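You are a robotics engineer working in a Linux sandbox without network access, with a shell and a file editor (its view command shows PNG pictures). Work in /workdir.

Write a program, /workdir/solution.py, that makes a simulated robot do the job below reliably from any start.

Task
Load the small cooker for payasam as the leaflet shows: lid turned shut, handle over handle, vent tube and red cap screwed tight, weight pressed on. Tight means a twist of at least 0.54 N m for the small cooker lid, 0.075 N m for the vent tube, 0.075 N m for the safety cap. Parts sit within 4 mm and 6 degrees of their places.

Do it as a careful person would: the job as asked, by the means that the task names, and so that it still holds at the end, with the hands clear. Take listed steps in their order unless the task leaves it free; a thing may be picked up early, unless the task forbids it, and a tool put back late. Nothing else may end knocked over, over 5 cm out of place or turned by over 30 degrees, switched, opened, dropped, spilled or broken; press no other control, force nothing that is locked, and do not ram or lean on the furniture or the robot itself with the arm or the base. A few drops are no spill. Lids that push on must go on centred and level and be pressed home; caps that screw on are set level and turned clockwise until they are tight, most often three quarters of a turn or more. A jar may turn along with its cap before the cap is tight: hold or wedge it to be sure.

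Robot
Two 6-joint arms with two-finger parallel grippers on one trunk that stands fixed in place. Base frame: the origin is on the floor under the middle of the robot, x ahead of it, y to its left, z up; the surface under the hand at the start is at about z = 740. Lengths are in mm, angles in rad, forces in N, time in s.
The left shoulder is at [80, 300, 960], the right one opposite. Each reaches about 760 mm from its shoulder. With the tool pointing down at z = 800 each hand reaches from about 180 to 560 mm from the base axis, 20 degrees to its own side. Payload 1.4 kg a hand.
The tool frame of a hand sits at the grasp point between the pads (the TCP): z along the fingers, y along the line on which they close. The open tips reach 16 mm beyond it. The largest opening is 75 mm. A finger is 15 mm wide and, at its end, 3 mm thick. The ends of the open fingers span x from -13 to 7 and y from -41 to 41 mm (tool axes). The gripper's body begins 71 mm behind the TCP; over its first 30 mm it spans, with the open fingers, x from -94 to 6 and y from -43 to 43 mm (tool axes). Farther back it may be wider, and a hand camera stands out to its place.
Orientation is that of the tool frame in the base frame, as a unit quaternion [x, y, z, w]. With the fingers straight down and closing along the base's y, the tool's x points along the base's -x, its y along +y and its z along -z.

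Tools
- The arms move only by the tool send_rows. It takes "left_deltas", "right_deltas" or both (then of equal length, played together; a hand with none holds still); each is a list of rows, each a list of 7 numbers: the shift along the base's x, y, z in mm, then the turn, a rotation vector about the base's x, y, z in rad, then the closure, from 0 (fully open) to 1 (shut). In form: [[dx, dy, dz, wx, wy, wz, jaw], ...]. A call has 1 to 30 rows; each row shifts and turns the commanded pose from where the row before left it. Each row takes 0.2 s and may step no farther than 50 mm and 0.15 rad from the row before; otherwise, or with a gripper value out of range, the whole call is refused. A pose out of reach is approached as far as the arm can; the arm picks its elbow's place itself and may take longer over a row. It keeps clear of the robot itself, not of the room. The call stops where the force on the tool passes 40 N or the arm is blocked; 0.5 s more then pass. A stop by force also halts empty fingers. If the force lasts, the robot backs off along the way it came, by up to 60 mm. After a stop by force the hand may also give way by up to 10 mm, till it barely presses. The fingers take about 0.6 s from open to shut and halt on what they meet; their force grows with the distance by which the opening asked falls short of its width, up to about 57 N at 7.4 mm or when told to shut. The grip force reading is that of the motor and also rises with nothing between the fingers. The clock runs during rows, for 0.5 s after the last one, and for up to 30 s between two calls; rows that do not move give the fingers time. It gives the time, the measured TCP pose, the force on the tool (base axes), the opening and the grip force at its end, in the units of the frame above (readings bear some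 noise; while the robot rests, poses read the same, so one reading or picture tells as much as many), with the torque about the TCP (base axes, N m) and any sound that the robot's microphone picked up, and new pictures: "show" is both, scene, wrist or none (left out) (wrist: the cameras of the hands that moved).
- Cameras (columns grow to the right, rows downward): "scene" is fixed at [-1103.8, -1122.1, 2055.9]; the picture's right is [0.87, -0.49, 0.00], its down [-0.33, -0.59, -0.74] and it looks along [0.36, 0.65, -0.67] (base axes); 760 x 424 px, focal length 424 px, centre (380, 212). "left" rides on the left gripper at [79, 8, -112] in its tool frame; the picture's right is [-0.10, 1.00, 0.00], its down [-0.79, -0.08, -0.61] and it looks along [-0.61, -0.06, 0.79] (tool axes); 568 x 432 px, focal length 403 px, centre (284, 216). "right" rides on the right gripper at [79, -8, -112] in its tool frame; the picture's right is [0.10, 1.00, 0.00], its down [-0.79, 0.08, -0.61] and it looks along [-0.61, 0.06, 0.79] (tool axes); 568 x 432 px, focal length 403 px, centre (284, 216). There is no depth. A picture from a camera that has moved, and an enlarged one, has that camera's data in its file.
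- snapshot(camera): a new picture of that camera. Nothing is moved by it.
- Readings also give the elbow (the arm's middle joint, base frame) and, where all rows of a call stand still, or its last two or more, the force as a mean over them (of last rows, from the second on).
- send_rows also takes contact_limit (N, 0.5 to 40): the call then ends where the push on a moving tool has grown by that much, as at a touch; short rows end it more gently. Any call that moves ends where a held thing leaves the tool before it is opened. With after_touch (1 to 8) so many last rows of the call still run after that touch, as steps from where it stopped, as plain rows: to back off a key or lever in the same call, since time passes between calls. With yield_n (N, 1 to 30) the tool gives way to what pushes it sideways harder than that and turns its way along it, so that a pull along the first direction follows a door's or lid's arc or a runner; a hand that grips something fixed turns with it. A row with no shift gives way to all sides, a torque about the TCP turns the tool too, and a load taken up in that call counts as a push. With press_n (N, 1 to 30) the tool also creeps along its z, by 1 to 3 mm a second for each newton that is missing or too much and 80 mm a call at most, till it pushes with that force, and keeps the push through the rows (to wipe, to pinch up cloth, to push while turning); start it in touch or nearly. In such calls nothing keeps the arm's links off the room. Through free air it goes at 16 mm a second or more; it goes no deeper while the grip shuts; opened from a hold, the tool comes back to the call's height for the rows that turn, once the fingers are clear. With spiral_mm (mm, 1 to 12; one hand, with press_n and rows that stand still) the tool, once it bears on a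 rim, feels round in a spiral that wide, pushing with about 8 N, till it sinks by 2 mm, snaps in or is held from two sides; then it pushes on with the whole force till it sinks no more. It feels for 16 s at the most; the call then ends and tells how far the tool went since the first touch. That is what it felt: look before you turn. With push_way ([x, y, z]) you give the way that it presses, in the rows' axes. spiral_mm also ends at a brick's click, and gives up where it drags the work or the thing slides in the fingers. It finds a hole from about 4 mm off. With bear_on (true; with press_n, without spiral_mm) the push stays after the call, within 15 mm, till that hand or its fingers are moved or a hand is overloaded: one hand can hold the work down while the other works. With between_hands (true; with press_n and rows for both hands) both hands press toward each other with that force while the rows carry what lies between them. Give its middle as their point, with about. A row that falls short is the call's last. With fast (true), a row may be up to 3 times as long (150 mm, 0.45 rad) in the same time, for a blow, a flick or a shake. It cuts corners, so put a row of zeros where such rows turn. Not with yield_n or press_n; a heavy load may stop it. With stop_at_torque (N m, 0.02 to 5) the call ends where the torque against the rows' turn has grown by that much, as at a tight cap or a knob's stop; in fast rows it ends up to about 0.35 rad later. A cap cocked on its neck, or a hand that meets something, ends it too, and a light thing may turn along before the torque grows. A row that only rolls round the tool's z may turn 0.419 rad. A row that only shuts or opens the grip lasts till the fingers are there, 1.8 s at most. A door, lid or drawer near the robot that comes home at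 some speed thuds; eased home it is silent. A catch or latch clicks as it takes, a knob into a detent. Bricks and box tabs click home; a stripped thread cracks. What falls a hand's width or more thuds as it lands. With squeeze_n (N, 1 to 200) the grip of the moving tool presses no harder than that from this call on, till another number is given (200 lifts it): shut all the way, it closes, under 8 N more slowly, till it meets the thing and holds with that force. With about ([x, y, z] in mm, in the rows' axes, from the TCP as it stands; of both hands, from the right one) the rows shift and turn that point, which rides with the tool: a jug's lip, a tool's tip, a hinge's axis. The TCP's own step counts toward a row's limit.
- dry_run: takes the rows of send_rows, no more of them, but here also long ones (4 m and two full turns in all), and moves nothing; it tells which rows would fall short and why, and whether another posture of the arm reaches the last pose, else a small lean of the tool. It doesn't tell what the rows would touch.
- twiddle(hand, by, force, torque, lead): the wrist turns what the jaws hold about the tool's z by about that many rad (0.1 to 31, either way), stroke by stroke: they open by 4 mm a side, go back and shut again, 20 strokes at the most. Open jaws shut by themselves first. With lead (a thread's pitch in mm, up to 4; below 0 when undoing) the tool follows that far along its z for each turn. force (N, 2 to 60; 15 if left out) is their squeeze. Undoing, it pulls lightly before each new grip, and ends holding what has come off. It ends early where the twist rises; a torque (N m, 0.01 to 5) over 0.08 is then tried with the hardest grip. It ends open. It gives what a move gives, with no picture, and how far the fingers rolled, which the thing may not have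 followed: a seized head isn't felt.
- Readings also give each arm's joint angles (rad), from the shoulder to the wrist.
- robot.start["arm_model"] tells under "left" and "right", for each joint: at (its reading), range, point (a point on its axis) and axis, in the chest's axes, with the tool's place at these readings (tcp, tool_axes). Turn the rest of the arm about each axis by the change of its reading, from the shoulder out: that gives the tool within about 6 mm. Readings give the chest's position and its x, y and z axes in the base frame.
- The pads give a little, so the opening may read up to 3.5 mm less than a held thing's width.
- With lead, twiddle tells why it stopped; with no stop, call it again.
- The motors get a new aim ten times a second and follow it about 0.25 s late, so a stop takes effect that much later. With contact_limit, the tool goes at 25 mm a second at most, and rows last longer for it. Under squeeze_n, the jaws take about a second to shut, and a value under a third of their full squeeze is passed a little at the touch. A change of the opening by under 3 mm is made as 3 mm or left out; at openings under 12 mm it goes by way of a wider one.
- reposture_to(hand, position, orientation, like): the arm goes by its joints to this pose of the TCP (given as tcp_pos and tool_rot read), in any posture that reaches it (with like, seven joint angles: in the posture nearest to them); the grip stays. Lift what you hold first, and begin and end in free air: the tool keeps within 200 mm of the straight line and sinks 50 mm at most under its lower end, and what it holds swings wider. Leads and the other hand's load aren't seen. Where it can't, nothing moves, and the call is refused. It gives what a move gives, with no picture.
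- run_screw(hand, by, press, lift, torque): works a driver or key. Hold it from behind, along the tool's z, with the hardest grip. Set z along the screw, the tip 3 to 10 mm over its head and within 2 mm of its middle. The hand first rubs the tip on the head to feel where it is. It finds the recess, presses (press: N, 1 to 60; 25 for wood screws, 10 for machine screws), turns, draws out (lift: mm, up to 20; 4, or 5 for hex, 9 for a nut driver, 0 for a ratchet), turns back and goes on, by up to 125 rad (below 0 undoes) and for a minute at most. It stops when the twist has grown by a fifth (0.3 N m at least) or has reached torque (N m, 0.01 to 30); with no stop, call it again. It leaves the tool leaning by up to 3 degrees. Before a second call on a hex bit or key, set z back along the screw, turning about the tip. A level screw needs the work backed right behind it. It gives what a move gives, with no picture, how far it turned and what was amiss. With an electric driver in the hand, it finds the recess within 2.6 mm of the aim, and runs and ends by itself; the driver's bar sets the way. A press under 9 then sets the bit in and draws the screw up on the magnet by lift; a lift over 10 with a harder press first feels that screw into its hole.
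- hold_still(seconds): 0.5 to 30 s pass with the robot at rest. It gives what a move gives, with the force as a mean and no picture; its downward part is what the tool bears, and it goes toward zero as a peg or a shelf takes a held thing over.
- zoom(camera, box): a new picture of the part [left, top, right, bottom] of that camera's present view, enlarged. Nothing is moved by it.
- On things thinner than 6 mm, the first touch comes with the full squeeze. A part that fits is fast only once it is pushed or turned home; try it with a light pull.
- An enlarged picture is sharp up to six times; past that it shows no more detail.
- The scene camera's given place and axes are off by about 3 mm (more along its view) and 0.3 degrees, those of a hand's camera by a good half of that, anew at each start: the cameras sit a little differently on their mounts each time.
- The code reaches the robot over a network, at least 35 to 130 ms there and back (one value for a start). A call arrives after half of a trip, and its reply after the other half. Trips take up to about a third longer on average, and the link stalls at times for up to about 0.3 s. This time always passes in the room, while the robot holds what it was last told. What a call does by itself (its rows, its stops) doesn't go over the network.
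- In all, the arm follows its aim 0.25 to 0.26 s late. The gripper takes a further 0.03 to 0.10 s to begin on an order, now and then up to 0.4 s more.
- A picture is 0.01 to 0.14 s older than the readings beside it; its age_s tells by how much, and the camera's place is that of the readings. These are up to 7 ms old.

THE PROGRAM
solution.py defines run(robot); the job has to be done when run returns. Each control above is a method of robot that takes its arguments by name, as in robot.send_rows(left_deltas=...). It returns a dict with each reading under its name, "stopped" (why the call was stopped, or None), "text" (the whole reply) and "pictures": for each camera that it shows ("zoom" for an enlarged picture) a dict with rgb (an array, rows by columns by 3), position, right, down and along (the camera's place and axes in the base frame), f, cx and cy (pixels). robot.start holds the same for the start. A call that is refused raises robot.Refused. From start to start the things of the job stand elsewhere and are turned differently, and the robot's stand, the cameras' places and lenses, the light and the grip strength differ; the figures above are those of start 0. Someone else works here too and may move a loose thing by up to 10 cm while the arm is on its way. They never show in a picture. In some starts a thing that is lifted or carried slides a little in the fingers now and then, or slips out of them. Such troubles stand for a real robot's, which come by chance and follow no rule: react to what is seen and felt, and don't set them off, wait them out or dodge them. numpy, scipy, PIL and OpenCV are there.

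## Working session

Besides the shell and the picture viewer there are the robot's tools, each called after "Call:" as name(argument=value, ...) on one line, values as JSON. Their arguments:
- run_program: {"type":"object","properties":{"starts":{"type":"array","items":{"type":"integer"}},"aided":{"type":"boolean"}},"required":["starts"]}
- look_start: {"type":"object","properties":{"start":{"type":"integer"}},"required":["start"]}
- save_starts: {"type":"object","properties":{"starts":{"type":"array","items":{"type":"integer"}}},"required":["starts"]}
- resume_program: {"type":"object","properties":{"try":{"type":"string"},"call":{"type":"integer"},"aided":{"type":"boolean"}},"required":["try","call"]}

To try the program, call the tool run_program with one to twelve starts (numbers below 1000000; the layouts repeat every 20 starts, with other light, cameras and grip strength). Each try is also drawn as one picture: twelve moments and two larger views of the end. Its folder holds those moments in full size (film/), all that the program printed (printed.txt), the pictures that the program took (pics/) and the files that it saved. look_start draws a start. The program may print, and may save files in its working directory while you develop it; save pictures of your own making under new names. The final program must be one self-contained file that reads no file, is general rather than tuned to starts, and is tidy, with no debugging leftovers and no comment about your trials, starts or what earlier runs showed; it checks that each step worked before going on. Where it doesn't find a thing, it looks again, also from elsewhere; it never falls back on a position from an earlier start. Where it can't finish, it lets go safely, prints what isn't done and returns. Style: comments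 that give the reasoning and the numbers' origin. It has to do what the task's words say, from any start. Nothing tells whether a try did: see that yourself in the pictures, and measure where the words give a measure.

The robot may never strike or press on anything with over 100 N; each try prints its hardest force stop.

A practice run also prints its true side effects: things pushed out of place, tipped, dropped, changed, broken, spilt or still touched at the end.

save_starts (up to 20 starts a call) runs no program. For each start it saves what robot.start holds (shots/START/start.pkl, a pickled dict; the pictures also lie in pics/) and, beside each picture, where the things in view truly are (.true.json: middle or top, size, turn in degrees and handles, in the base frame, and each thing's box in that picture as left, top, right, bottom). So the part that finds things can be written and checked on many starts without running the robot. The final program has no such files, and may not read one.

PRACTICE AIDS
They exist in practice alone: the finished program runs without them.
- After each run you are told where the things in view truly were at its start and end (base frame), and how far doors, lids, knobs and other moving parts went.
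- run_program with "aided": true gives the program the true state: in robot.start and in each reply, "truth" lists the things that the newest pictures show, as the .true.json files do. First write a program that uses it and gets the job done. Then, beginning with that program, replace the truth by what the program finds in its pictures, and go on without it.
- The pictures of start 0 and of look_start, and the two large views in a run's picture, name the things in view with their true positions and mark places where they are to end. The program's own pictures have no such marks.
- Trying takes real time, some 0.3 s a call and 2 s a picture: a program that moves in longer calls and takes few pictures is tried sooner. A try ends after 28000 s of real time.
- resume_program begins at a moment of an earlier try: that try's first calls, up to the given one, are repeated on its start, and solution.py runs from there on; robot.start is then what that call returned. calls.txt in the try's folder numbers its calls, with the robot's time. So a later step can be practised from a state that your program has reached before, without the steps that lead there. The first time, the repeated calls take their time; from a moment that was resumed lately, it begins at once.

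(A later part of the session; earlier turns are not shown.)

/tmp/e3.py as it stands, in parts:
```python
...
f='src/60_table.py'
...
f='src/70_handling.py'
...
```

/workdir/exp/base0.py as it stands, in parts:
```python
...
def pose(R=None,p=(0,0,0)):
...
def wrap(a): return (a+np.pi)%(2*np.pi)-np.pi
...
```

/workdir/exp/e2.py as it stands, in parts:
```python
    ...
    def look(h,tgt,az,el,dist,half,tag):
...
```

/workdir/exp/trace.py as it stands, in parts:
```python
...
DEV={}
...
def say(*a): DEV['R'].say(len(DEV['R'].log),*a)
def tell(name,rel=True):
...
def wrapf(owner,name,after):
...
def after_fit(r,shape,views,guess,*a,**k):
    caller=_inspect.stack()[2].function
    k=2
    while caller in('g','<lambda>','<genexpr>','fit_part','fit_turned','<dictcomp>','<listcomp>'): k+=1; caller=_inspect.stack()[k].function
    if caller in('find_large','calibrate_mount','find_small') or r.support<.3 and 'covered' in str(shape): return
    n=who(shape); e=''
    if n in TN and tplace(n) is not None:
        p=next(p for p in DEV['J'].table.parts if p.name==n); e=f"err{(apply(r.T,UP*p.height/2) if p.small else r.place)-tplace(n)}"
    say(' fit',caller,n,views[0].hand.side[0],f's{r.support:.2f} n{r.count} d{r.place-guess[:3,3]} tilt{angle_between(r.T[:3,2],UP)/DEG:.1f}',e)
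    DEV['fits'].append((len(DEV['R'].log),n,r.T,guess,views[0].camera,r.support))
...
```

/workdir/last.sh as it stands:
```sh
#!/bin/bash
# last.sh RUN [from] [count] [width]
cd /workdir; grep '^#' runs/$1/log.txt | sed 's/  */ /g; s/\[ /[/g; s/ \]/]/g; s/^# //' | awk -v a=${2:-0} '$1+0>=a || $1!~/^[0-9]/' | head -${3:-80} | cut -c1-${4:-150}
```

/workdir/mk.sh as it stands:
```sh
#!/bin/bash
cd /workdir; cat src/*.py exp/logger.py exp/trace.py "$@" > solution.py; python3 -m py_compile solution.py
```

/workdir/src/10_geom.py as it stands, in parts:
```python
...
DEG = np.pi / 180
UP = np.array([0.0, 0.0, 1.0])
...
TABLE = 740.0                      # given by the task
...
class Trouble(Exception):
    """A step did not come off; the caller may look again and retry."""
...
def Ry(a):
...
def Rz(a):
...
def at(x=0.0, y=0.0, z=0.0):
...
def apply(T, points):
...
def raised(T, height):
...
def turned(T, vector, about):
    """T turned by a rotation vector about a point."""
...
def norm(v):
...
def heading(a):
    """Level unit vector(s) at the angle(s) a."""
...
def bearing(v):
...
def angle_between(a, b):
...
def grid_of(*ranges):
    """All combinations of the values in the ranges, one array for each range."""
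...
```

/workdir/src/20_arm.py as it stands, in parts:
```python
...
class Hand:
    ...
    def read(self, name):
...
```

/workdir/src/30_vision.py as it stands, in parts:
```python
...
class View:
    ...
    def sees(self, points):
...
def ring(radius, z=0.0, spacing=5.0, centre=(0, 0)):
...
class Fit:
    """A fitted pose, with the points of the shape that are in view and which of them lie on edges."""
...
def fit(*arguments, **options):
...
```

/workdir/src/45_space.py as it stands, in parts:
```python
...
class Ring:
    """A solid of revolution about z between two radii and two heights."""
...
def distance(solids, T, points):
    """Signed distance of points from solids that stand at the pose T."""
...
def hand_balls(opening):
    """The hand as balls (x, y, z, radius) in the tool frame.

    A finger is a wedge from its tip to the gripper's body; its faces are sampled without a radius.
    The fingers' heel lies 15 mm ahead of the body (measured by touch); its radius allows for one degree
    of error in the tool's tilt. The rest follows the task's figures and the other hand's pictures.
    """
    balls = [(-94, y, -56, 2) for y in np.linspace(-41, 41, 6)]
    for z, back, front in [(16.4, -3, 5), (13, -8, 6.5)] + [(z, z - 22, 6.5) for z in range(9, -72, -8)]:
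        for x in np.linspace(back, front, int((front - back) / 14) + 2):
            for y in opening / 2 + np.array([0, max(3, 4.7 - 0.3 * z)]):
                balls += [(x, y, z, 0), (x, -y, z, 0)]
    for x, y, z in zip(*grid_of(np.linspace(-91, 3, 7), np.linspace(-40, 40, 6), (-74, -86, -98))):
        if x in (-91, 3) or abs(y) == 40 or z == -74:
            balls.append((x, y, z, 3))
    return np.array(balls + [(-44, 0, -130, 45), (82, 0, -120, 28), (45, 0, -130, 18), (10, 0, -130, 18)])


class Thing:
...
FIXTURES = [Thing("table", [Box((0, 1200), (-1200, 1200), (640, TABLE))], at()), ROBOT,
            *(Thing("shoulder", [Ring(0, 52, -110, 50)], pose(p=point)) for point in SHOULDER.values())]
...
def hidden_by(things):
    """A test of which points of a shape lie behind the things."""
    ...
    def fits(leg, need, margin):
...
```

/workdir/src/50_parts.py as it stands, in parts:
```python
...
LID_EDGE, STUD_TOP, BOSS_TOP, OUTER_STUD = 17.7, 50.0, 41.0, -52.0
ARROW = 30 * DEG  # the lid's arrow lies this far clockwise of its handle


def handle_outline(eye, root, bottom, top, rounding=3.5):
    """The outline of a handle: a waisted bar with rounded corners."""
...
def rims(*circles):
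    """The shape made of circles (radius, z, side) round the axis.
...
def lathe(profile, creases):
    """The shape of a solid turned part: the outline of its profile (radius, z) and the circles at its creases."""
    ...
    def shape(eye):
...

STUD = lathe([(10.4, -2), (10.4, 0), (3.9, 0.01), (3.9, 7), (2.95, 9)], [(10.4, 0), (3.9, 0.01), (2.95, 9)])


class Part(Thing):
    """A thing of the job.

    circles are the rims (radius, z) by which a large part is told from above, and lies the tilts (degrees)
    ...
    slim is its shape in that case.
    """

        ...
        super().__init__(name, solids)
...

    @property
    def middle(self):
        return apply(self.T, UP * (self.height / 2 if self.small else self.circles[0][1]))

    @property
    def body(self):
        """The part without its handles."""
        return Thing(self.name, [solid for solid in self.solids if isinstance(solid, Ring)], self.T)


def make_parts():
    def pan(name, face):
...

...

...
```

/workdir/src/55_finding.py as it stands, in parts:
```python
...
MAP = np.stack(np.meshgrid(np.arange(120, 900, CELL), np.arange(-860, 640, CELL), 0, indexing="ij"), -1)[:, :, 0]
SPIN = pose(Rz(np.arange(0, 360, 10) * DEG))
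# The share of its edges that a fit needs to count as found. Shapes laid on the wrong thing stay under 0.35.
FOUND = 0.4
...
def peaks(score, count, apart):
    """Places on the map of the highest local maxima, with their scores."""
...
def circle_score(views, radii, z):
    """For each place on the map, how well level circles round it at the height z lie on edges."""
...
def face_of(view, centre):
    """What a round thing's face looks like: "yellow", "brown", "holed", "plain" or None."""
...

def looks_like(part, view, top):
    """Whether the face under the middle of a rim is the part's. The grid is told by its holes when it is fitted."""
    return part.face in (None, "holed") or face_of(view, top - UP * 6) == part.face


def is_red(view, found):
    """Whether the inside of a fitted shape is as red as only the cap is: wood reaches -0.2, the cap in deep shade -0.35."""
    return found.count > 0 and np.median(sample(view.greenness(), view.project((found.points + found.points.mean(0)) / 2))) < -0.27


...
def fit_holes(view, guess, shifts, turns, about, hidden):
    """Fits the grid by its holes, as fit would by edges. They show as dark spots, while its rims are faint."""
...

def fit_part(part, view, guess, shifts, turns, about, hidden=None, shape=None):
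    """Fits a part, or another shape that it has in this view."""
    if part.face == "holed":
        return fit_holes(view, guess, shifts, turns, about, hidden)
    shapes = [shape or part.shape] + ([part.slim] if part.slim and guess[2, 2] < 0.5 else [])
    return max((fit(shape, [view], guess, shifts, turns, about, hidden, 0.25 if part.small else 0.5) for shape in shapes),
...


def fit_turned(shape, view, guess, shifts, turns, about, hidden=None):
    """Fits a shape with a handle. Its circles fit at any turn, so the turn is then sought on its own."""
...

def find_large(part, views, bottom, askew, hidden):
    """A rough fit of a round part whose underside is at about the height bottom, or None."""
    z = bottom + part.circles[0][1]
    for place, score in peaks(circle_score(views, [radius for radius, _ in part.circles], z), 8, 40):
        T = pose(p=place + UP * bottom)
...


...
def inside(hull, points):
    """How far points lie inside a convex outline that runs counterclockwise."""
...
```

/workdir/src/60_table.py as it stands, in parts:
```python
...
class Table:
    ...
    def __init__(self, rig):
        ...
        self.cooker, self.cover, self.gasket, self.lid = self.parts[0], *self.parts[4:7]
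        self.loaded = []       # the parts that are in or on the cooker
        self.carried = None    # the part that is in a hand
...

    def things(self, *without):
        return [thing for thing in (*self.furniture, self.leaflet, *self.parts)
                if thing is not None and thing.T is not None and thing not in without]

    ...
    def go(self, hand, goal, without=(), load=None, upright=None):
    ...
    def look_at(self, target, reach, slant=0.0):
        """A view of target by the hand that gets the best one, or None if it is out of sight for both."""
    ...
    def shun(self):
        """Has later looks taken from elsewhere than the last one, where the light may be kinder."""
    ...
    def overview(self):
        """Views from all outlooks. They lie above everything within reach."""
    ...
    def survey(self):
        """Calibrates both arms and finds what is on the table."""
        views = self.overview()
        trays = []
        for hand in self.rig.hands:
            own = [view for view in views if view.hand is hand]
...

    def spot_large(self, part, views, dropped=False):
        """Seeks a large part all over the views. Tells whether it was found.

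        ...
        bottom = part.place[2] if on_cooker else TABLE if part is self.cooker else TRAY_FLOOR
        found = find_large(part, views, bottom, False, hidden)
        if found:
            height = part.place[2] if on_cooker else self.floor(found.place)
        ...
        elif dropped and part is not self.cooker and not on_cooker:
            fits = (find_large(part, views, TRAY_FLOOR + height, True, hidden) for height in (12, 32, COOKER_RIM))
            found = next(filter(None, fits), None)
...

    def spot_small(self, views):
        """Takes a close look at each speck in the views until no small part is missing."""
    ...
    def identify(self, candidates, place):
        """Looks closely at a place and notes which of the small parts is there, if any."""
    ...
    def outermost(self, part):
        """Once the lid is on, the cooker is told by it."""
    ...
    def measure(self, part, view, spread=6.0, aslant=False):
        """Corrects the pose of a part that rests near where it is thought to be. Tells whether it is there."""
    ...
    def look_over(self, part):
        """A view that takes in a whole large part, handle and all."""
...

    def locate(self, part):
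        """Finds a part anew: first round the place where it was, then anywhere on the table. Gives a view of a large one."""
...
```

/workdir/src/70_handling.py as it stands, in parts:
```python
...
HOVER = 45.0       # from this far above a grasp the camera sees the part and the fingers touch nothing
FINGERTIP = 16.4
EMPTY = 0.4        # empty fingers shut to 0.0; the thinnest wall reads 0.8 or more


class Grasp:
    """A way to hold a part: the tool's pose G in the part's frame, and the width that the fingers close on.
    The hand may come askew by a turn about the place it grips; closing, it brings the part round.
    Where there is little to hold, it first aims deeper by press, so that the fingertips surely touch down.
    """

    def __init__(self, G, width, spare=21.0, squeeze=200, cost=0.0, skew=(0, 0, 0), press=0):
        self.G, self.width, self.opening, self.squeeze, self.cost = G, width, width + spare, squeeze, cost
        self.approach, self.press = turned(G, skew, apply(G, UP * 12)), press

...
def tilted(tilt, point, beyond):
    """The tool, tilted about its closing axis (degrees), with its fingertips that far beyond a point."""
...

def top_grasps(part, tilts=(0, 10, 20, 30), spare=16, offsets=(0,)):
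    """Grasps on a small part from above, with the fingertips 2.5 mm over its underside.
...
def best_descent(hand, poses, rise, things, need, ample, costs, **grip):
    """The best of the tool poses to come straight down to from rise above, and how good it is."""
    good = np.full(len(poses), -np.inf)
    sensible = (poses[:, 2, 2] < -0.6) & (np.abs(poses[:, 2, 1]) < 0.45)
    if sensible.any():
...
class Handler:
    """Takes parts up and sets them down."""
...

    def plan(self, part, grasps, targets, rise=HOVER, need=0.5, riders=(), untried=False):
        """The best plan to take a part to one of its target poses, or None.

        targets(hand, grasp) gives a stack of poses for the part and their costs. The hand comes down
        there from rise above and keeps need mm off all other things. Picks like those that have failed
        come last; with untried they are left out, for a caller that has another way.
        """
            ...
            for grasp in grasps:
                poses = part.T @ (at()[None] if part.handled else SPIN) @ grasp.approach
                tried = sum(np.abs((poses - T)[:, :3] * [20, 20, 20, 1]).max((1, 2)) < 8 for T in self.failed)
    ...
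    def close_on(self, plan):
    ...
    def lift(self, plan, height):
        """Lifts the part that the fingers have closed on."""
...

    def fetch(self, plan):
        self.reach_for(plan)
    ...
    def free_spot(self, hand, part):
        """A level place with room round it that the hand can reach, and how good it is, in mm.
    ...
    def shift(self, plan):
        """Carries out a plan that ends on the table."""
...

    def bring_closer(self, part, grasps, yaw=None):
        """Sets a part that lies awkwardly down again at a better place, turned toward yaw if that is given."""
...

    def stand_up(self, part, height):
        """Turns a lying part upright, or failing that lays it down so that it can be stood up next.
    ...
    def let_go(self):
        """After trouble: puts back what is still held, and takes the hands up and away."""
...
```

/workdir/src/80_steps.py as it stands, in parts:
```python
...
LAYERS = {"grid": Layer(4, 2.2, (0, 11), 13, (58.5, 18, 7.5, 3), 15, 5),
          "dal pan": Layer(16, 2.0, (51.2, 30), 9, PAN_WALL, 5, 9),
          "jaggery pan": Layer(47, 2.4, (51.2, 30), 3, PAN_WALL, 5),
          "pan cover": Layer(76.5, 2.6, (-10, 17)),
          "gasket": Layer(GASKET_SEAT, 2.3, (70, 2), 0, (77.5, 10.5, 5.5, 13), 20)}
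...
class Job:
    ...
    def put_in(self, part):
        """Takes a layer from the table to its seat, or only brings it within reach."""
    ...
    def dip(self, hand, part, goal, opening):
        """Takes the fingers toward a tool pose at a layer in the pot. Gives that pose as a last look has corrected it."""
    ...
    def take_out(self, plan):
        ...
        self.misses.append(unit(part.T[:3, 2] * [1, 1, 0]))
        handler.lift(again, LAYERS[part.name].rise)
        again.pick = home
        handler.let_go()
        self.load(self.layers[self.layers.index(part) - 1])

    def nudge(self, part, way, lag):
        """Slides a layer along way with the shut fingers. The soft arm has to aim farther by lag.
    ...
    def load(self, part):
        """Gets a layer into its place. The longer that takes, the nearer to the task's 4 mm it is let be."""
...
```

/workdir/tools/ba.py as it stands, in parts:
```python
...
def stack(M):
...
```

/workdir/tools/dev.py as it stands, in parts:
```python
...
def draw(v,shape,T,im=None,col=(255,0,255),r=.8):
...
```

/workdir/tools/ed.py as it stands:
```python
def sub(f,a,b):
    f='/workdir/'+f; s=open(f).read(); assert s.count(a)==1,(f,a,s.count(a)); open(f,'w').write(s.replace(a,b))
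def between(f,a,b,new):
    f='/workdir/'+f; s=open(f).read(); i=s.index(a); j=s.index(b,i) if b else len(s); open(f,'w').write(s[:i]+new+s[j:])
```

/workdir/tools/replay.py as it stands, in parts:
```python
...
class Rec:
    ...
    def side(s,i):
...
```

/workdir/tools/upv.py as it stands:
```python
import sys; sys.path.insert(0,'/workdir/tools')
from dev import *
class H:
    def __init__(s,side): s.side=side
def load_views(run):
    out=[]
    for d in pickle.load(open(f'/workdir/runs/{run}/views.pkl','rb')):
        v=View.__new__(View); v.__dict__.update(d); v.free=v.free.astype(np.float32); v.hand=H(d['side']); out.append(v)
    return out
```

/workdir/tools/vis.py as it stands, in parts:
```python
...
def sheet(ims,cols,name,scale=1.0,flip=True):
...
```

View /workdir/pics/a.png

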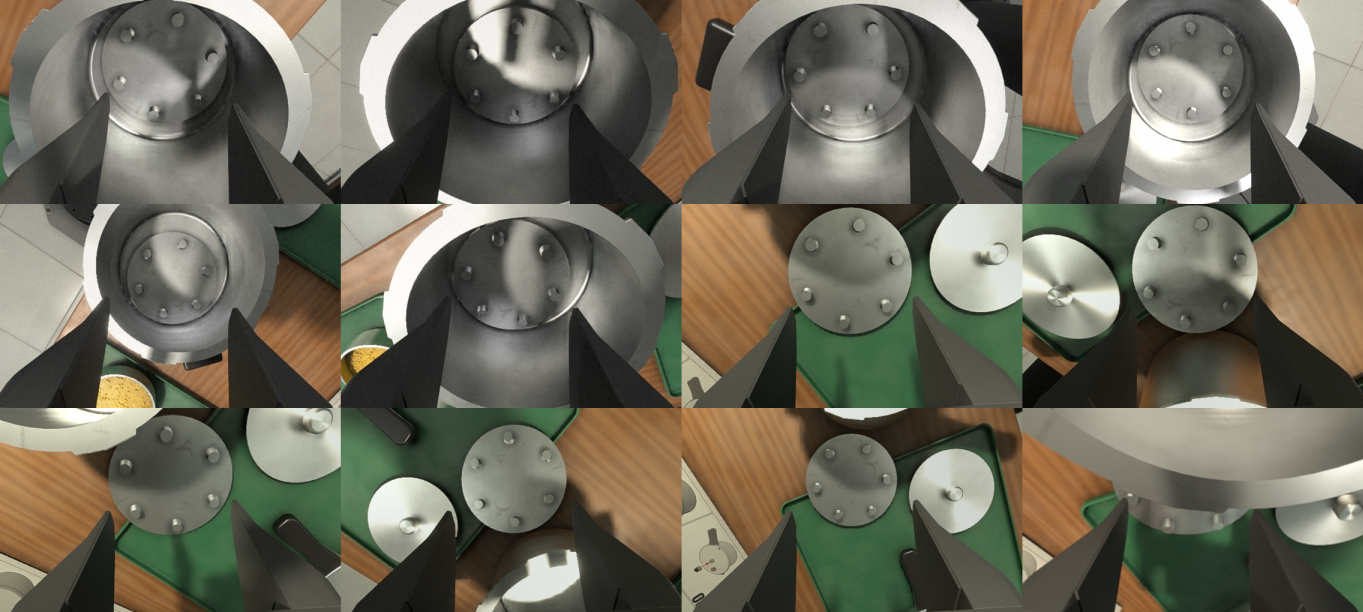

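```bash
cd /workdir && cat > /tmp/m.py <<'E'
import sys; sys.path.insert(0,'/workdir/tools')
from upv import *
def mk(R=45,r=5,z0=9,z1=18,Ro=60):
    foot=lathe([(r,z0),(r,z1)],[(r,z1)]); disc=rims((Ro,z0,0),(Ro,0,1)); F=R*heading(np.arange(6)*np.pi/3)
    return lambda eye: np.concatenate([disc(eye),*(foot(eye-p)[::2]+[p,np.zeros(3)] for p in F)])
V=load_views('088_start293')[16:21]; W=load_views('087_start271')[16:21]
ims=[];fits=[]
for v,c,t in [(v,(417,50,751),5) for v in V]+[(v,(381,-124,744),0) for v in W]:
    T=pose(p=c); f=fit_turned(mk(),v,T,(4,4,4),(t,t,3),apply(T,UP*9)); fits.append((v,f.T))
    print(round(f.support,2),f.count,f.place,round(angle_between(f.T[:3,2],UP)/DEG,1),round(bearing(f.T[:3,0])/DEG%60,1)); ims.append(draw(v,mk(),f.T)[:340])
sheet(ims[:2]+ims[5:7],2,'a',1.1,flip=False)
for k,vals in dict(R=(44,45,46,47),r=(4.5,5,5.5),z1=(16,17,18,19,20),z0=(8,9,10)).items():
    print(k,[(x,round(np.mean([fit(mk(**{k:x}),[v],T,(1,1,2),(1,1,1)).support for v,T in fits[:3]+fits[5:7]]),3)) for x in vals])
E
python3 /tmp/m.py
```

```text
0.67 208 [417.15  49.28 750.9 ] 5.6 40.8
0.59 182 [418.94  49.32 751.58] 7.3 40.4
0.51 175 [418.    49.12 750.81] 7.1 40.5
0.58 180 [418.57  48.49 750.88] 3.1 39.8
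0.59 183 [419.2   50.41 750.33] 1.1 40.4
0.55 167 [ 386.56 -124.28  741.9 ] 0.0 48.8
0.47 166 [ 386.79 -124.61  741.99] 0.0 50.5
0.48 159 [ 385.33 -124.35  742.14] 0.0 49.4
0.57 176 [ 384.77 -124.27  743.14] 0.0 49.9
0.56 173 [ 384.22 -126.65  742.07] 0.0 47.6
R [(44, np.float64(0.463)), (45, np.float64(0.566)), (46, np.float64(0.607)), (47, np.float64(0.546))]
r [(4.5, np.float64(0.539)), (5, np.float64(0.566)), (5.5, np.float64(0.547))]
z1 [(16, np.float64(0.58)), (17, np.float64(0.573)), (18, np.float64(0.566)), (19, np.float64(0.578)), (20, np.float64(0.581))]
z0 [(8, np.float64(0.57)), (9, np.float64(0.566)), (10, np.float64(0.571))]
```

View /workdir/pics/a.png

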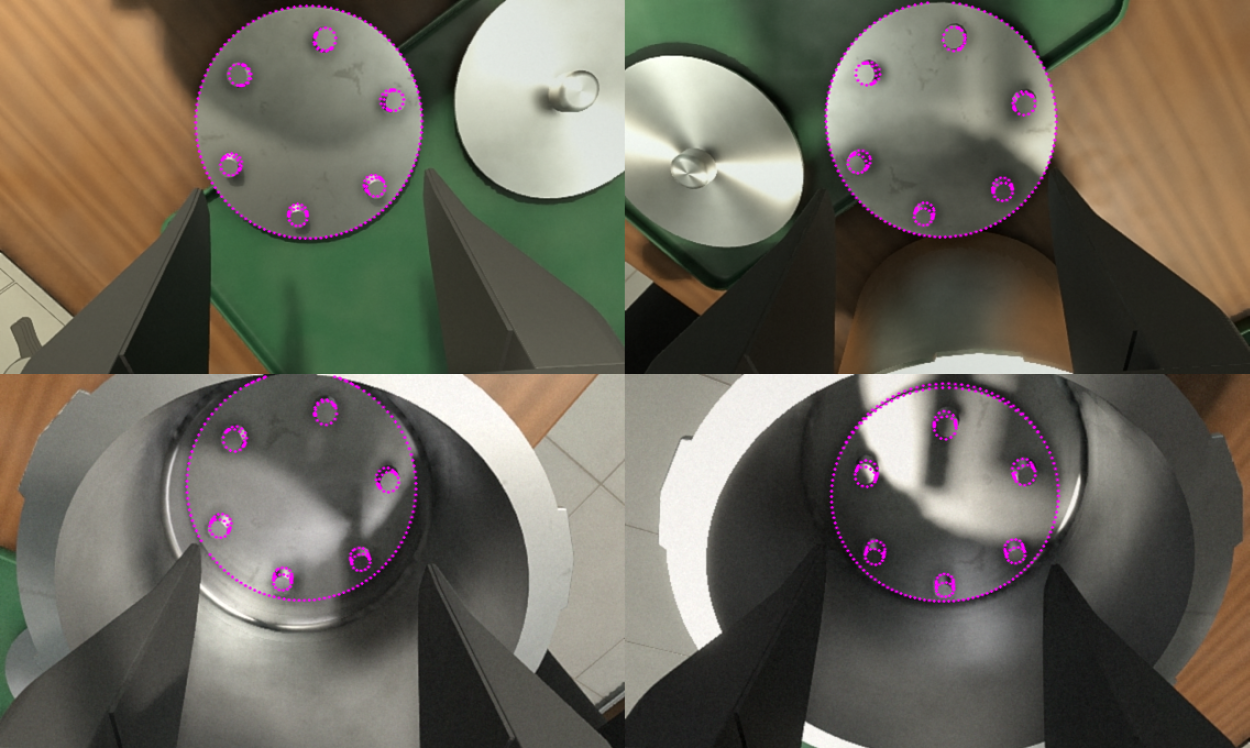

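```bash
cd /workdir && grep -n "best_descent\|\.locate(\|\.plan(" src/*.py | cut -c1-170; python3 - <<'E'
import sys; sys.path.insert(0,'tools')
from ed import *
sub('src/50_parts.py','''class Part(Thing):''','''FOOT_CIRCLE = 46.0  # the grid's six feet stand this far from its axis
FOOT, PLATE = lathe([(5, 9), (5, 18)], [(5, 18)]), rims((60, 9, 0))


def underside_shape(eye):
    """The grid when it lies feet up. No holes show on that side."""
    feet = FOOT_CIRCLE * heading(np.arange(6) * np.pi / 3)
    return np.concatenate([PLATE(eye), *(FOOT(eye - foot)[::2] + [foot, np.zeros(3)] for foot in feet)])


class Part(Thing):''')
s=open('src/50_parts.py').read().replace("(2.95, 9)])\n\n\nFOOT_CIRCLE","(2.95, 9)])\nFOOT_CIRCLE"); open('src/50_parts.py','w').write(s)
E
cat > /tmp/m.py <<'E'
import sys; sys.path.insert(0,'/workdir/tools')
from upv import *
V=load_views('088_start293'); W=load_views('087_start271')
def rep(f):
    r=norm((f.points-f.place)[:,:2]); return f"s{f.support:.2f} n{f.count} feet{f.hits[r<56].mean():.2f} rim{f.hits[r>=56].mean():.2f} {f.place} y{bearing(f.T[:3,0])/DEG%60:.0f}"
ck=make_parts()[0]
print('pot with grid'); ck.T=pose(Rz(141*DEG),(379,-112,740))
for v in W[16:23]:
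    T=raised(ck.T,4); t=time.time(); print(rep(fit_turned(underside_shape,v,T,(9,9,2),(0,0,3),apply(T,UP*9),hidden_by([ck]))),round(time.time()-t,1))
print('empty pot'); ck.T=pose(Rz(141*DEG),(338,-73,740)); T=raised(ck.T,4)
print(rep(fit_turned(underside_shape,V[-1],T,(9,9,2),(0,0,3),apply(T,UP*9),hidden_by([ck]))))
print('cover')
for v in V[17:21]:
    T=pose(p=(302,120,744)); print(rep(fit_turned(underside_shape,v,T,(6,6,10),(9,9,3),apply(T,UP*9))))
print('table, overview')
for v in V[:21]:
    T=pose(p=(419,48,756))
    if v.sees(apply(T,ring(60,9)[:,0])).mean()>.6: print(rep(fit_turned(underside_shape,v,T,(6,6,10),(9,9,3),apply(T,UP*9),hidden_by([ck]))))
E
python3 /tmp/m.py 2>&1 | grep -v Warn
```

```text
src/60_table.py:134:                self.locate(part)
src/70_handling.py:103:def best_descent(hand, poses, rise, things, need, ample, costs, **grip):
src/70_handling.py:155:                pick, good = best_descent(hand, poses, HOVER, things + own, 0.5, 4 if part.small else 8, costs, **grip)
src/70_handling.py:161:            place, also = best_descent(hand, poses @ grasp.G, rise, things, need, need + 10, costs, opening=grasp.width + 8)
src/70_handling.py:326:        self.shift(self.plan(part, grasps, lambda hand, grasp: targets[hand]))
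src/70_handling.py:344:        plan = self.plan(part, square, upright, 30, untried=True)
src/70_handling.py:350:                then = self.plan(part, square, upright, 30, untried=True)
src/70_handling.py:354:            plan = self.plan(part, grasps, lambda hand, grasp: (poses, costs + 4 * np.abs((poses @ grasp.G)[:, 2, 1])), 30)
src/80_steps.py:92:            view = table.locate(cooker)
src/80_steps.py:107:            plan = handler.plan(cooker, grasps, ends, riders=table.loaded)
src/80_steps.py:139:        plan = handler.plan(part, layer.grasps((0, 10, 15, 20, 25, 30)), seats, layer.rise, need=-1, untried=True)
src/80_steps.py:252:                options.append((*best_descent(hand, starts, layer.rise, things, -1, 8, cost, opening=0), hand))
src/80_steps.py:268:                self.table.locate(part)
src/80_steps.py:296:        found = (view and on_cooker(view)) or on_cooker(table.locate(lid))
src/80_steps.py:353:        plan = handler.plan(lid, stud_grasps(), seat, 40)
src/80_steps.py:393:        plan = self.handler.plan(lid, handle_grasps((140, 160), 13), lambda hand, grasp: (self.lid_seat(turn)[None], 0.0))
src/80_steps.py:418:        plan = self.handler.plan(both, grasps, lambda hand, grasp: ((both.T @ leaning)[None], 0.0), 60, riders=riders)
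src/80_steps.py:528:        plan = handler.plan(part, top_grasps(part), starts, need=-2, untried=True)
src/80_steps.py:560:            self.table.locate(part)
src/80_steps.py:641:            if self.is_on(part, self.table.locate(self.lid)) and (twist > 0.12 or wrap(yaw - self.lid.yaw) > 6 * DEG):
pot with grid
s0.16 n49 feet0.14 rim0.21 [ 387.36 -102.47  743.76] y19 0.7
s0.53 n167 feet0.40 rim0.74 [ 386.78 -124.59  741.99] y49 0.6
s0.18 n54 feet0.15 rim0.22 [ 384.7  -103.48  744.69] y21 0.4
s0.71 n219 feet0.64 rim0.83 [ 384.73 -124.28  742.98] y49 0.4
s0.56 n169 feet0.50 rim0.68 [ 384.33 -126.64  742.28] y49 0.4
s0.45 n139 feet0.36 rim0.58 [ 385.71 -124.14  743.05] y49 0.4
s0.63 n184 feet0.54 rim0.79 [ 383.7  -127.92  743.35] y49 0.3
empty pot
s0.11 n33 feet0.04 rim0.20 [338.92 -64.42 744.06] y21
cover
s0.36 n90 feet0.02 rim1.00 [293.71 122.17 727.74] y58
s0.36 n47 feet0.00 rim0.98 [299.84 121.24 741.76] y0
s0.42 n85 feet0.00 rim1.00 [296.38 124.73 725.93] y31
s0.41 n102 feet0.05 rim1.00 [298.19 126.95 722.34] y41
table, overview
s0.62 n171 feet0.43 rim0.99 [417.16  51.34 751.78] y42
s0.67 n210 feet0.46 rim1.00 [418.56  51.77 752.13] y41
s0.69 n214 feet0.49 rim1.00 [417.34  49.4  751.29] y41
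s0.65 n198 feet0.42 rim1.00 [418.93  49.33 751.59] y41
s0.65 n191 feet0.45 rim1.00 [417.98  49.14 750.91] y41
s0.63 n196 feet0.39 rim1.00 [418.5   48.8  751.42] y41
s0.58 n180 feet0.38 rim0.90 [419.06  50.57 750.11] y39
```

```bash
cd /workdir && python3 - <<'E'
import sys; sys.path.insert(0,'tools')
from ed import *
sub('src/50_parts.py','''def make_parts():''','''def make_upturned_grid():
    return Part("upturned grid", [Ring(0, 60, 0, 9), Ring(41, 51, 9, 18)], underside_shape, [(60, 9)], "footed")


def make_parts():''')
sub('src/50_parts.py','''    @property
    def body(self):''','''    @property
    def alike(self):
        """The turns about its axis after which the part is as it was."""
        return SPIN[:1] if self.handled else SPIN[::6] if self.face == "footed" else SPIN

    @property
    def body(self):''')
sub('src/50_parts.py','''of its handle

''','''of its handle
SPIN = pose(Rz(np.arange(0, 360, 10) * DEG))

''')
sub('src/55_finding.py','''SPIN = pose(Rz(np.arange(0, 360, 10) * DEG))
''','')
sub('src/55_finding.py','''The grid is told by its holes when it is fitted."""
    return part.face in (None, "holed") or''','''The grid is told by its holes or feet when it is fitted."""
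    return part.face in (None, "holed", "footed") or''')
sub('src/55_finding.py','''def fit_part(part,''','''def fit_feet(view, guess, shifts, turns, about, hidden):
    """Fits the upturned grid. Any disc would fit its rim, so its feet have to fit: they reach 0.35, other things 0.15."""
    found = fit_turned(underside_shape, view, guess, shifts, (*turns[:2], 3), about, hidden)
    feet = found.hits[norm(apply(inv(found.T), found.points)[:, :2]) < 56]
    return Fit(found.T, found.points, found.hits & (feet.sum() > 0.23 * len(feet)))


def fit_part(part,''')
sub('src/55_finding.py','''    if part.face == "holed":
        return fit_holes(view, guess, shifts, turns, about, hidden)
''','''    if part.face in ("holed", "footed"):
        return (fit_holes if part.face == "holed" else fit_feet)(view, guess, shifts, turns, about, hidden)
''')
E
cat > /tmp/m.py <<'E'
import sys; sys.path.insert(0,'/workdir/tools')
from upv import *
V=load_views('088_start293'); W=load_views('087_start271'); U=make_upturned_grid()
def rep(f):
    if not f: return None
    r=norm((f.points-f.place)[:,:2]); return f"s{f.support:.2f} n{f.count} feet{f.hits[r<56].mean():.2f} {f.place} y{bearing(f.T[:3,0])/DEG%60:.0f}"
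ck=make_parts()[0]
print('pot with grid'); ck.T=pose(Rz(141*DEG),(379,-112,740))
for vs in [[v] for v in W[16:23]]+[W[:16]]:
    t=time.time(); print(rep(find_large(U,vs,744,False,hidden_by([ck.body]))),round(time.time()-t,1))
ck.T=pose(Rz(141*DEG),(338,-73,740)); print('table')
for vs in [[v] for v in V[16:23]]+[V[:16]]:
    t=time.time(); print(rep(find_large(U,vs,744,False,hidden_by([ck.body]))),round(time.time()-t,1))
E
python3 /tmp/m.py 2>&1 | grep -v Warn
```

```text
pot with grid
s0.60 n180 feet0.45 [ 386.59 -124.17  741.88] y49 0.3
s0.50 n158 feet0.38 [ 386.85 -124.53  741.98] y49 0.2
s0.54 n167 feet0.39 [ 385.16 -124.09  741.79] y50 0.2
s0.71 n218 feet0.62 [ 384.72 -124.3   743.01] y49 0.2
s0.68 n45 feet0.42 [ 423.4  -335.04  744.16] y41 0.2
s0.50 n156 feet0.38 [ 386.1  -124.09  742.52] y49 0.2
s0.65 n55 feet0.34 [ 425.05 -338.33  743.05] y55 0.3
None 3.2
table
None 1.3
None 1.5
s0.31 n95 feet0.30 [417.99  49.96 747.99] y41 0.3
None 1.3
s0.54 n166 feet0.35 [418.89  50.51 749.96] y42 0.3
None 1.7
None 1.7
s0.40 n126 feet0.35 [418.91  52.35 745.63] y42 1.3
```

```bash
cd /workdir && python3 - <<'E'
import sys; sys.path.insert(0,'tools')
from ed import *
between('src/55_finding.py','def looks_like(','def is_red(','''def looks_like(part, view, top):
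    """Whether the face under the middle of a rim is the part's. The grid is told by its holes or feet when it is fitted."""
    faces = ("plain", "holed") if part.face == "footed" else (part.face,)
    return part.face in (None, "holed") or face_of(view, top - UP * 6) in faces


''')
sub('src/55_finding.py','''(feet.sum() > 0.23 * len(feet))''','''(feet.sum() > 0.23 * max(len(feet), 60))''')
sub('src/55_finding.py','''def find_large(part, views, bottom, askew, hidden):
    """A rough fit of a round part whose underside is at about the height bottom, or None."""
    z = bottom + part.circles[0][1]
    for place, score in peaks(circle_score(views, [radius for radius, _ in part.circles], z), 8, 40):''','''def find_large(part, views, bottom, askew, hidden, area):
    """A rough fit of a round part whose underside is at about the height bottom, or None. area is a mask on the map."""
    z = bottom + part.circles[0][1]
    for place, score in peaks(area * circle_score(views, [radius for radius, _ in part.circles], z), 8, 40):''')
f='src/60_table.py'
sub(f,'''        self.loaded = []       #''','''        self.upturned = make_upturned_grid()  # it has a pose in the grid's stead while that lies feet up
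        self.loaded = []       #''')
sub(f,'''(*self.furniture, self.leaflet, *self.parts)''','''(*self.furniture, self.leaflet, *self.parts, self.upturned)''')
sub(f,'''        found = find_large(part, views, bottom, False, hidden)
''','''        area = self.top is None or inside(self.top, MAP) > -20
        found = find_large(part, views, bottom, False, hidden, area)
''')
sub(f,'''True, hidden) for height''','''True, hidden, area) for height''')
sub(f,'''        views = self.overview()
        trays = []
''','''        views, trays, self.top = self.overview(), [], None
''')
between(f,'    def locate(self, part):',None,'''    def seek(self, part):
        """A view of a large part, or None. It is sought round the place where it was, then anywhere on the table."""
        part = self.outermost(part)
        for near in (True, True, False, False):
            view = part.T is not None and self.look_over(part)
            if view and self.measure(part, view):
                return view
            self.shun()
            close_by = near and view and self.spot_large(part, [view], True)
            if not (close_by or self.spot_large(part, self.overview(), True)):
                break
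        return None

    def seek_small(self, part):
        """Seeks a small part in the same way, and tells whether it was found."""
        last, part.T = None if part.T is None else part.middle, None
        if last is not None and not self.identify([part], last):
            self.spot_small(list(filter(None, [self.look_at(last, 280)])))
        if part.T is None:
            self.spot_small(self.overview())
        return part.T is not None

    def locate(self, part):
        """Finds a part anew. Gives a view of a large one."""
        found = self.seek_small(part) if part.small else self.seek(part)
        if not found:
            raise Trouble(f"the {part.name} is nowhere to be seen")
        return found
''')
f='src/70_handling.py'
sub(f,'''so that the fingertips surely touch down.
    """

    def __init__(self, G, width, spare=21.0, squeeze=200, cost=0.0, skew=(0, 0, 0), press=0):''','''so that the fingertips surely touch down.
    slant is how far the tool may point off the vertical with it, in degrees.
    """

    def __init__(self, G, width, spare=21.0, squeeze=200, cost=0.0, skew=(0, 0, 0), press=0, slant=SLANT):''')
sub(f,'''        self.approach, self.press = turned(G, skew, apply(G, UP * 12)), press''','''        self.approach, self.press, self.slant = turned(G, skew, apply(G, UP * 12)), press, slant''')
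sub(f,'''FINGERTIP = 16.4
''','''FINGERTIP = 16.4
SLANT = 53         # tilted by more degrees, the hand meets the table before its fingertips do
''')
sub(f,'''def top_grasps(''','''def foot_grasps(turns, tilts):
    """Grasps on a foot of the upturned grid, with the fingertips 1 mm over its plate."""
    return [Grasp(pose(Rz(turn * DEG), (FOOT_CIRCLE, 0, 15)) @ tilted(tilt, (0, 0, 0), 5 - 0.04 * abs(tilt)), 10.0, 18,
                  cost=abs(tilt) / 200 + 0.2 * abs(np.sin(turn * DEG)), press=2, slant=85)
            for turn, tilt in zip(*grid_of(turns, tilts))]


def top_grasps(''')
sub(f,'''def best_descent(hand, poses, rise, things, need, ample, costs, **grip):''','''def best_descent(hand, poses, rise, things, need, ample, costs, slant=SLANT, **grip):''')
sub(f,'''(poses[:, 2, 2] < -0.6)''','''(poses[:, 2, 2] < -np.cos(slant * DEG))''')
sub(f,'''riders=(), untried=False):''','''riders=(), untried=False, hover=HOVER):''')
sub(f,'''The hand comes down
        there from rise above and keeps need mm off all other things. Picks like those that have failed
        come last; with untried they are left out, for a caller that has another way.''','''The hand comes down
        on the part from hover above, and there from rise above, where it keeps need mm off all other things.
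        Picks like those that have failed come last; with untried they are left out, for a caller that has another way.''')
sub(f,'''(at()[None] if part.handled else SPIN)''','''part.alike''')
sub(f,'''best_descent(hand, poses, HOVER, things + own''','''best_descent(hand, poses, hover, things + own''')
sub(f,'''need + 10, costs, opening=grasp.width + 8)''','''need + 10, costs, grasp.slant,
                                       opening=grasp.width + 8)''')
between(f,'    def bring_closer(','    def stand_up(','''    def better_places(self, part, yaw=None):
        """The targets for a plan that takes a part to a free spot, turned toward yaw if that is given."""
        targets, others = {}, self.table.things(part, *self.table.furniture) + FIXTURES[1:]
        for hand in self.rig.hands:
            spot, good = self.free_spot(hand, part)
            poses = pose(p=spot) @ SPIN
            room = np.min([distance(thing.solids, thing.T, apply(poses, part.corners)).min(1) for thing in others], 0)
            turn = 0 if yaw is None else np.abs(wrap(bearing(poses[:, :3, 0]) - yaw))
            targets[hand] = poses, np.where(room > 10, 0.5 * turn + (110 - good) / 200, np.inf)
        return lambda hand, grasp: targets[hand]

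    def bring_closer(self, part, grasps, yaw=None):
        """Sets a part that lies awkwardly down again at a better place."""
        self.shift(self.plan(part, grasps, self.better_places(part, yaw)))

    def tip_over(self, part):
        """Tips the upturned grid onto its feet and gives its place then, or failing that lays it down with more room.

        No hand can follow it all the way round. So it is stood on its edge, 20 degrees or more past upright, and let go.
        """
        spots, slopes = {hand: self.free_spot(hand, part)[0] for hand in self.rig.hands}, np.array([70, 62, 54])
        leaning = at(part.radius) @ pose(Ry((slopes - 180) * DEG)) @ at(part.radius, 0, -9)

        def on_edge(hand, grasp):
            return np.concatenate([pose(p=spots[hand]) @ SPIN @ T for T in leaning]), np.repeat(slopes / 100, len(SPIN))

        plan = self.plan(part, foot_grasps((-25, 0, 25, 155, 180, 205), (-48, -40, -32, 24, 32, 38)), on_edge, untried=True)
        if plan is None:
            return self.bring_closer(part, foot_grasps(np.arange(0, 360, 30), (-20, 0, 20, 35)))
        self.shift(plan)
        return spots[plan.hand]

''')
f='src/80_steps.py'
sub(f,'''    def nudge(self,''','''    def fish_out(self, upturned):
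        """Takes the upturned grid from the pot to the table, if it is in there."""
        table, handler, cooker, rise = self.table, self.handler, self.cooker, LAYERS["grid"].rise
        view = table.locate(cooker)
        found = find_large(upturned, [view], TABLE + 4, False, hidden_by([cooker]), norm((MAP - cooker.place)[..., :2]) < 22)
        if not found:
            return
        upturned.T = pose(Rz(bearing(found.T[:3, 0])), [*found.place[:2], TABLE + 4])
        grasps = foot_grasps(np.arange(-30, 31, 10), (-10, 0, 10, 20))
        plan = handler.plan(upturned, grasps, handler.better_places(upturned), hover=rise)
        if plan is None:
            raise Trouble("no hand can get at the grid in the pot")
        plan.pick = self.dip(plan.hand, self.layers[0], plan.pick, plan.grasp.opening)
        handler.failed.append(plan.pick)
        handler.close_on(plan)
        handler.lift_out(plan, rise, plan.place)

    def locate_grid(self):
        """Finds the grid on the table. If it has slipped and landed feet up, it is turned over first."""
        table, grid, upturned = self.table, self.layers[0], self.table.upturned
        for _ in range(5):
            if upturned.T is None:
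                if table.seek(grid):
                    return
                upturned.T = grid.T
            grid.T = None
            self.fish_out(upturned)
            if not table.seek(upturned):
                upturned.T = None
                raise Trouble("the grid is nowhere to be seen")
            place = self.handler.tip_over(upturned)
            if place is not None:
                grid.T, upturned.T = pose(p=place), None
        raise Trouble("the grid does not come onto its feet")

    def nudge(self,''')
sub(f,'''        handler.lift(again, LAYERS[part.name].rise)
        again.pick = home
        handler.let_go()
''','''        handler.lift_out(again, LAYERS[part.name].rise, home)
''')
sub(f,'''                self.table.locate(part)
                self.put_in(part)''','''                self.locate_grid() if part.face == "holed" else self.table.locate(part)
                self.put_in(part)''')
sub('src/70_handling.py','''    def fetch(self, plan):''','''    def lift_out(self, plan, height, home):
        """Lifts the part out of the pot and puts it down at the tool pose home, as it does after any trouble on the way."""
        try:
            self.lift(plan, height)
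        finally:
            plan.pick = home
        self.let_go()

    def fetch(self, plan):''')
E
grep -n "again = Plan" -B8 -A6 src/80_steps.py | cut -c1-150 | tail -12
cat > /tmp/m.py <<'E'
import sys; sys.path.insert(0,'/workdir/tools')
from offl import *
for g in foot_grasps((0,),(-48,-40,-32,-10,0,10,20,32,38)):
    b=hand_balls(10); p=apply(g.G,b[:,:3]); tip=p[b[:,2]>8]; print(g.G[:3,2], 'low',(p[:,2]-b[:,3]).min().round(1),'tiplow',tip[:,2].min().round(1), 'foot in tool',apply(inv(g.G),[[46,0,18],[46,0,10]])[:,[0,2]].ravel())
E
python3 /tmp/m.py
```

```text
224-        since the flat pads swing it round.
225-        """
226-        handler, part, home, meant = self.handler, plan.part, plan.pick, plan.place @ inv(plan.grasp.G)
227-        lying = pose(swing(meant[:3, 2], part.T[:3, 2]) @ meant[:3, :3], part.place)
228-        pinch = pose(plan.place[:3, :3], apply(lying, plan.grasp.G[:3, 3]))
229:        again = Plan(part, plan.hand, plan.grasp, self.dip(plan.hand, part, pinch, 13), home, plan.good)
230-        handler.close_on(again)
231-        self.misses.append(unit(part.T[:3, 2] * [1, 1, 0]))
232-        handler.lift_out(again, LAYERS[part.name].rise, home)
233-        self.load(self.layers[self.layers.index(part) - 1])
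234-
235-    def fish_out(self, upturned):
[-0.74  0.   -0.67] low -10.1 tiplow 8.6 foot in tool [ 1.73 11.31 -4.22 16.67]
[-0.64  0.   -0.77] low 5.8 tiplow 10.0 foot in tool [ 1.43 10.7  -3.71 16.83]
[-0.53  0.   -0.85] low 10.5 tiplow 10.5 foot in tool [ 1.09 10.14 -3.15 16.92]
[-0.17  0.   -0.98] low 10.0 tiplow 10.0 foot in tool [ 0.02  8.85 -1.37 16.72]
[ 0.  0. -1.] low 10.0 tiplow 10.0 foot in tool [-0.5  8.4 -0.5 16.4]
[ 0.17  0.   -0.98] low 9.5 tiplow 9.5 foot in tool [-1.02  8.85  0.37 16.72]
[ 0.34  0.   -0.94] low 9.2 tiplow 9.2 foot in tool [-1.53  9.38  1.21 16.9 ]
[ 0.53  0.   -0.85] low 8.9 tiplow 8.9 foot in tool [-2.09 10.14  2.15 16.92]
[ 0.62  0.   -0.79] low 8.9 tiplow 8.9 foot in tool [-2.35 10.56  2.58 16.86]
```

```bash
cd /workdir && python3 - <<'E'
import sys; sys.path.insert(0,'tools')
from ed import *
sub('src/70_handling.py','(-48, -40, -32, 24, 32, 38)','(-38, -32, -24, 32, 40, 48)')
sub('src/70_handling.py','5 - 0.04 * abs(tilt)','5 - max(0.06 * tilt, -0.03 * tilt)')
sub('src/80_steps.py','np.arange(-30, 31, 10), (-10, 0, 10, 20)','np.arange(150, 211, 10), (-10, 0, 10, 20)')
E
python3 tools/cp.py 087_start271 survey; cp exp/state.py exp/state271.py; python3 tools/cp.py 088_start293 survey; cp exp/state.py exp/state293.py
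cat > exp/up2.py <<'E'

UNTIL='grid'
wrapf(globals(),'fit_feet',lambda r,v,*a:r.support>.2 and say(' feet',_inspect.stack()[3].function,f's{r.support:.2f} n{r.count}',r.place,f'tilt{angle_between(r.T[:3,2],UP)/DEG:.0f}',tell('grid',False)))
wrapf(Handler,'release',lambda r,s,T:say('release',f'tilt{angle_between(T[:3,2],UP)/DEG:.0f}',T[:3,3]))
_sd=Handler.set_down
def sd(s,goal,**k):
    s.held.hand.look(); say('before set_down',tell('grid',False)); h=s.held.hand; _sd(s,goal,**k); h.look(); DEV['R'].snapshot(camera='scene'); say('after',tell('grid',False))
Handler.set_down=sd
E
sed -i "s/^TN={/TN={'upturned grid':'cooker grid',/" exp/trace.py; sed -i "s/    if caller in('find_large','calibrate_mount','find_small')/    if caller in('find_large','calibrate_mount','find_small','fit_feet')/" exp/trace.py
./mk.sh exp/state271.py exp/up2.py exp/m3.py; head -2 runs/087_start271/calls.txt; tail -1 runs/087_start271/calls.txt; tail -1 runs/088_start293/calls.txt
```

```text
80
83
1 3.2 s send_rows
2 4.1 s send_rows
176 438.8 s send_rows
209 518.9 s send_rows
```

Call:
resume_program(try="087_start271", call=176, aided=true)

```text
start 271: the program ran to its end; ended at 1128 s after 296 calls; force stops 0; side effects: none; picture: runs/089_start271/film.png
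truly, at the start (base frame, mm): small cooker middle [486.0, -133.0, 801.0], turned 180.0 degrees; cooker grid middle [586.0, 73.0, 753.0], turned 95.0 degrees; dal pan middle [416.0, -314.0, 762.0], turned -66.0 degrees; jaggery pan middle [556.0, -321.0, 762.0], turned 89.0 degrees; pan cover middle [426.0, 58.0, 757.0], turned 95.0 degrees; rubber gasket middle [478.0, -560.0, 749.0], turned 89.0 degrees; small cooker lid middle [487.0, 261.0, 769.0], turned -85.0 degrees; vent tube middle [689.0, -374.0, 750.0], turned -145.0 degrees; safety cap middle [480.0, -425.0, 751.0], turned 89.0 degrees; whistle weight middle [359.0, -506.0, 756.0], turned 13.0 degrees; green tray middle [479.0, -460.0, 746.0], turned -91.0 degrees; green tray middle [493.0, 205.0, 746.0], turned -85.0 degrees
truly, at the end (base frame, mm): small cooker middle [343.0, -85.0, 801.0], turned 140.0 degrees; cooker grid middle [375.0, -112.0, 753.0], turned 144.0 degrees; dal pan middle [416.0, -314.0, 762.0], turned -66.0 degrees; jaggery pan middle [556.0, -321.0, 762.0], turned 89.0 degrees; pan cover middle [426.0, 58.0, 757.0], turned 95.0 degrees; rubber gasket middle [478.0, -560.0, 749.0], turned 89.0 degrees; small cooker lid middle [487.0, 261.0, 769.0], turned -85.0 degrees; vent tube middle [689.0, -374.0, 750.0], turned -145.0 degrees; safety cap middle [480.0, -425.0, 751.0], turned 89.0 degrees; whistle weight middle [360.0, -509.0, 757.0], turned -77.0 degrees; green tray middle [479.0, -460.0, 746.0], turned -91.0 degrees; green tray middle [493.0, 205.0, 746.0], turned -85.0 degrees
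```

```bash
cd /workdir && ./last.sh 089_start271 0 200 170 | grep -v " fit " | cut -c1-175
```

```text
5 inspect grid False
43 large grid None
43 large grid s0.64 err[174.45 -316.81 44.3]
46 large grid None
46 large grid None
46 large grid None
46 large grid None
84 large grid None
84 large grid None
84 large grid None
84 large grid s0.54 err[504.52 337.84 82.25]
121 large grid None
121 large grid s0.72 err[158.94 -303.38 53.59]
164 large grid None
164 large grid s0.88 err[344.34 174.32 -26.59]
168 feet find_large s0.65 n148 [383.85 -125.96 743.58] tilt0 TRUE[381. -124. 744.] y-11 t180
168 large upturned grid s0.65 err[2.85 -1.96 -0.42]
168 plan upturned grid right -0.11 pick[398. -168. 771.] z[0.05 -0.16 -0.98] place[532. -76. 767.] z[-0.03 0.17 -0.98] w10.0
178 lower 0.7 [-0.2 -0.1 -0.1]
179 sink 2 2.0 [-0.8 0.7 2.2]
180 grip 10.2 [-1.7 -0.5 4.1]
182 feet regard s0.50 n72 [383.09 -125.29 889.08] tilt2 TRUE[379. -123. 889.] y-12 t179
182 feet regard s0.53 n76 [382.96 -125.07 889.39] tilt1 TRUE[379. -123. 889.] y-12 t179
185 before set_down TRUE[528. -122. 781.] y161 t179
189 lower 1.7 [-3.3 -1.8 2.7]
190 release tilt0 [540. -120. 740.]
192 after TRUE[530. -119. 740.] y160 t180
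196 feet fit_large s0.69 n210 [547.3 -122.87 743.86] tilt0 TRUE[530. -119. 740.] y160 t180
196 feet fit_large s0.71 n216 [547.28 -122.84 743.71] tilt1 TRUE[530. -119. 740.] y160 t180
196 plan upturned grid right 0.29 pick[556. -177. 765.] z[-0.1 0.63 -0.77] place[560. -165. 843.] z[-0. 0.94 -0.34] w10.0
200 feet fit_large s0.58 n181 [542.4 -123.05 738.59] tilt0 TRUE[530. -119. 740.] y160 t180
200 feet fit_large s0.59 n183 [542.57 -123.49 738.75] tilt0 TRUE[530. -119. 740.] y160 t180
204 feet fit_large s0.48 n145 [540.3 -121.53 737.93] tilt0 TRUE[530. -119. 740.] y160 t180
204 feet fit_large s0.50 n150 [540.32 -121.81 738.02] tilt0 TRUE[530. -119. 740.] y160 t180
208 lower 0.5 [-1.1 0.7 0.5]
209 sink 2 1.7 [-0.7 -0.5 0.3]
210 grip 9.6 [2.8 -0.1 3.6]
212 feet regard s0.52 n129 [540.36 -121.42 779.13] tilt1 TRUE[530. -119. 780.] y160 t179
212 feet regard s0.56 n136 [540.37 -121.25 779.07] tilt1 TRUE[530. -119. 780.] y160 t179
215 before set_down TRUE[551. -130. 834.] y12 t69
219 lower 0.9 [2.2 -1.8 1.]
220 release tilt110 [560. -122.06 799.46]
222 after TRUE[549. -128. 787.] y12 t70
226 plan grid right 1.94 pick[566. -228. 768.] z[0.34 0.06 -0.94] place[416. -80. 795.] z[-0.06 0.4 -0.92] w3
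236 lower 1.4 [-1.6 0. 4.7]
237 grip 1.8 [-0.7 -1.2 4.3]
249 lower 1.3 [-0.5 -0.2 0.4]
251 before set_down TRUE[373. -114. 810.] y140 t22
255 lower 0.7 [-0.1 0. -0.2]
256 release tilt13 [381.67 -121.07 773.75]
258 after TRUE[374. -110. 744.] y144 t0
262 inspect grid True [-1.96 2.45 4.45] TRUE[-1.71 2.45 4.] y144 t0
271 lower 0.7 [-0.2 -0.1 1.1]
273 nudged grid [1.96 -2.45] lag4.0 TRUE[-1.71 1.45 4.] y144 t0
277 inspect grid True [-1.94 2.22 4.16] TRUE[-1.71 1.45 4.] y144 t0
288 lower 0.8 [-0.5 -0.2 -0.2]
290 nudged grid [1.94 -2.22] lag6.9 TRUE[-0.71 0.45 4.] y144 t0
294 inspect grid True [-0.92 1.11 5.02] TRUE[-0.71 0.45 4.] y144 t0
294 CHECKPOINT grid
```

```bash
cd /workdir && python3 - <<'E'
import pickle,numpy as np
st,log,ex=pickle.load(open('runs/089_start271/log.pkl','rb'))
last=None
for k,(n,kw,r) in enumerate(log):
    for t in r.get('truth') or []:
        if t['name']=='whistle weight':
            c=(t['centre'],t['yaw'],t['tilt'])
            if c!=last: print(k+1,r['time'],c,'prev seen at',pk if last else None)
            last=c; pk=k+1
import cv2
ims=[]
for c in (182,185,200,204,212,215,221,222,226):
    for d in (0,-1,1):
        p=log[c-1+d][2].get('pictures') or {}
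        if p: im=list(p.values())[0]['rgb']; break
    if im.shape[1]>600: im=im[60:330,380:735]
    im=cv2.resize(im,(440,334)); cv2.putText(im,str(c),(3,16),0,0.6,(255,255,0),2); ims.append(im)
cv2.imwrite('pics/a.png',np.vstack([np.hstack(ims[k:k+3]) for k in (0,3,6)])[...,::-1])
E
```

```text
1 439.6 ([359.0, -506.0, 756.0], 13.0, 90) prev seen at None
219 951.6 ([360.0, -508.0, 756.0], -77.0, 90) prev seen at 218
220 952.6 ([360.0, -509.0, 757.0], -77.0, 90) prev seen at 219
```

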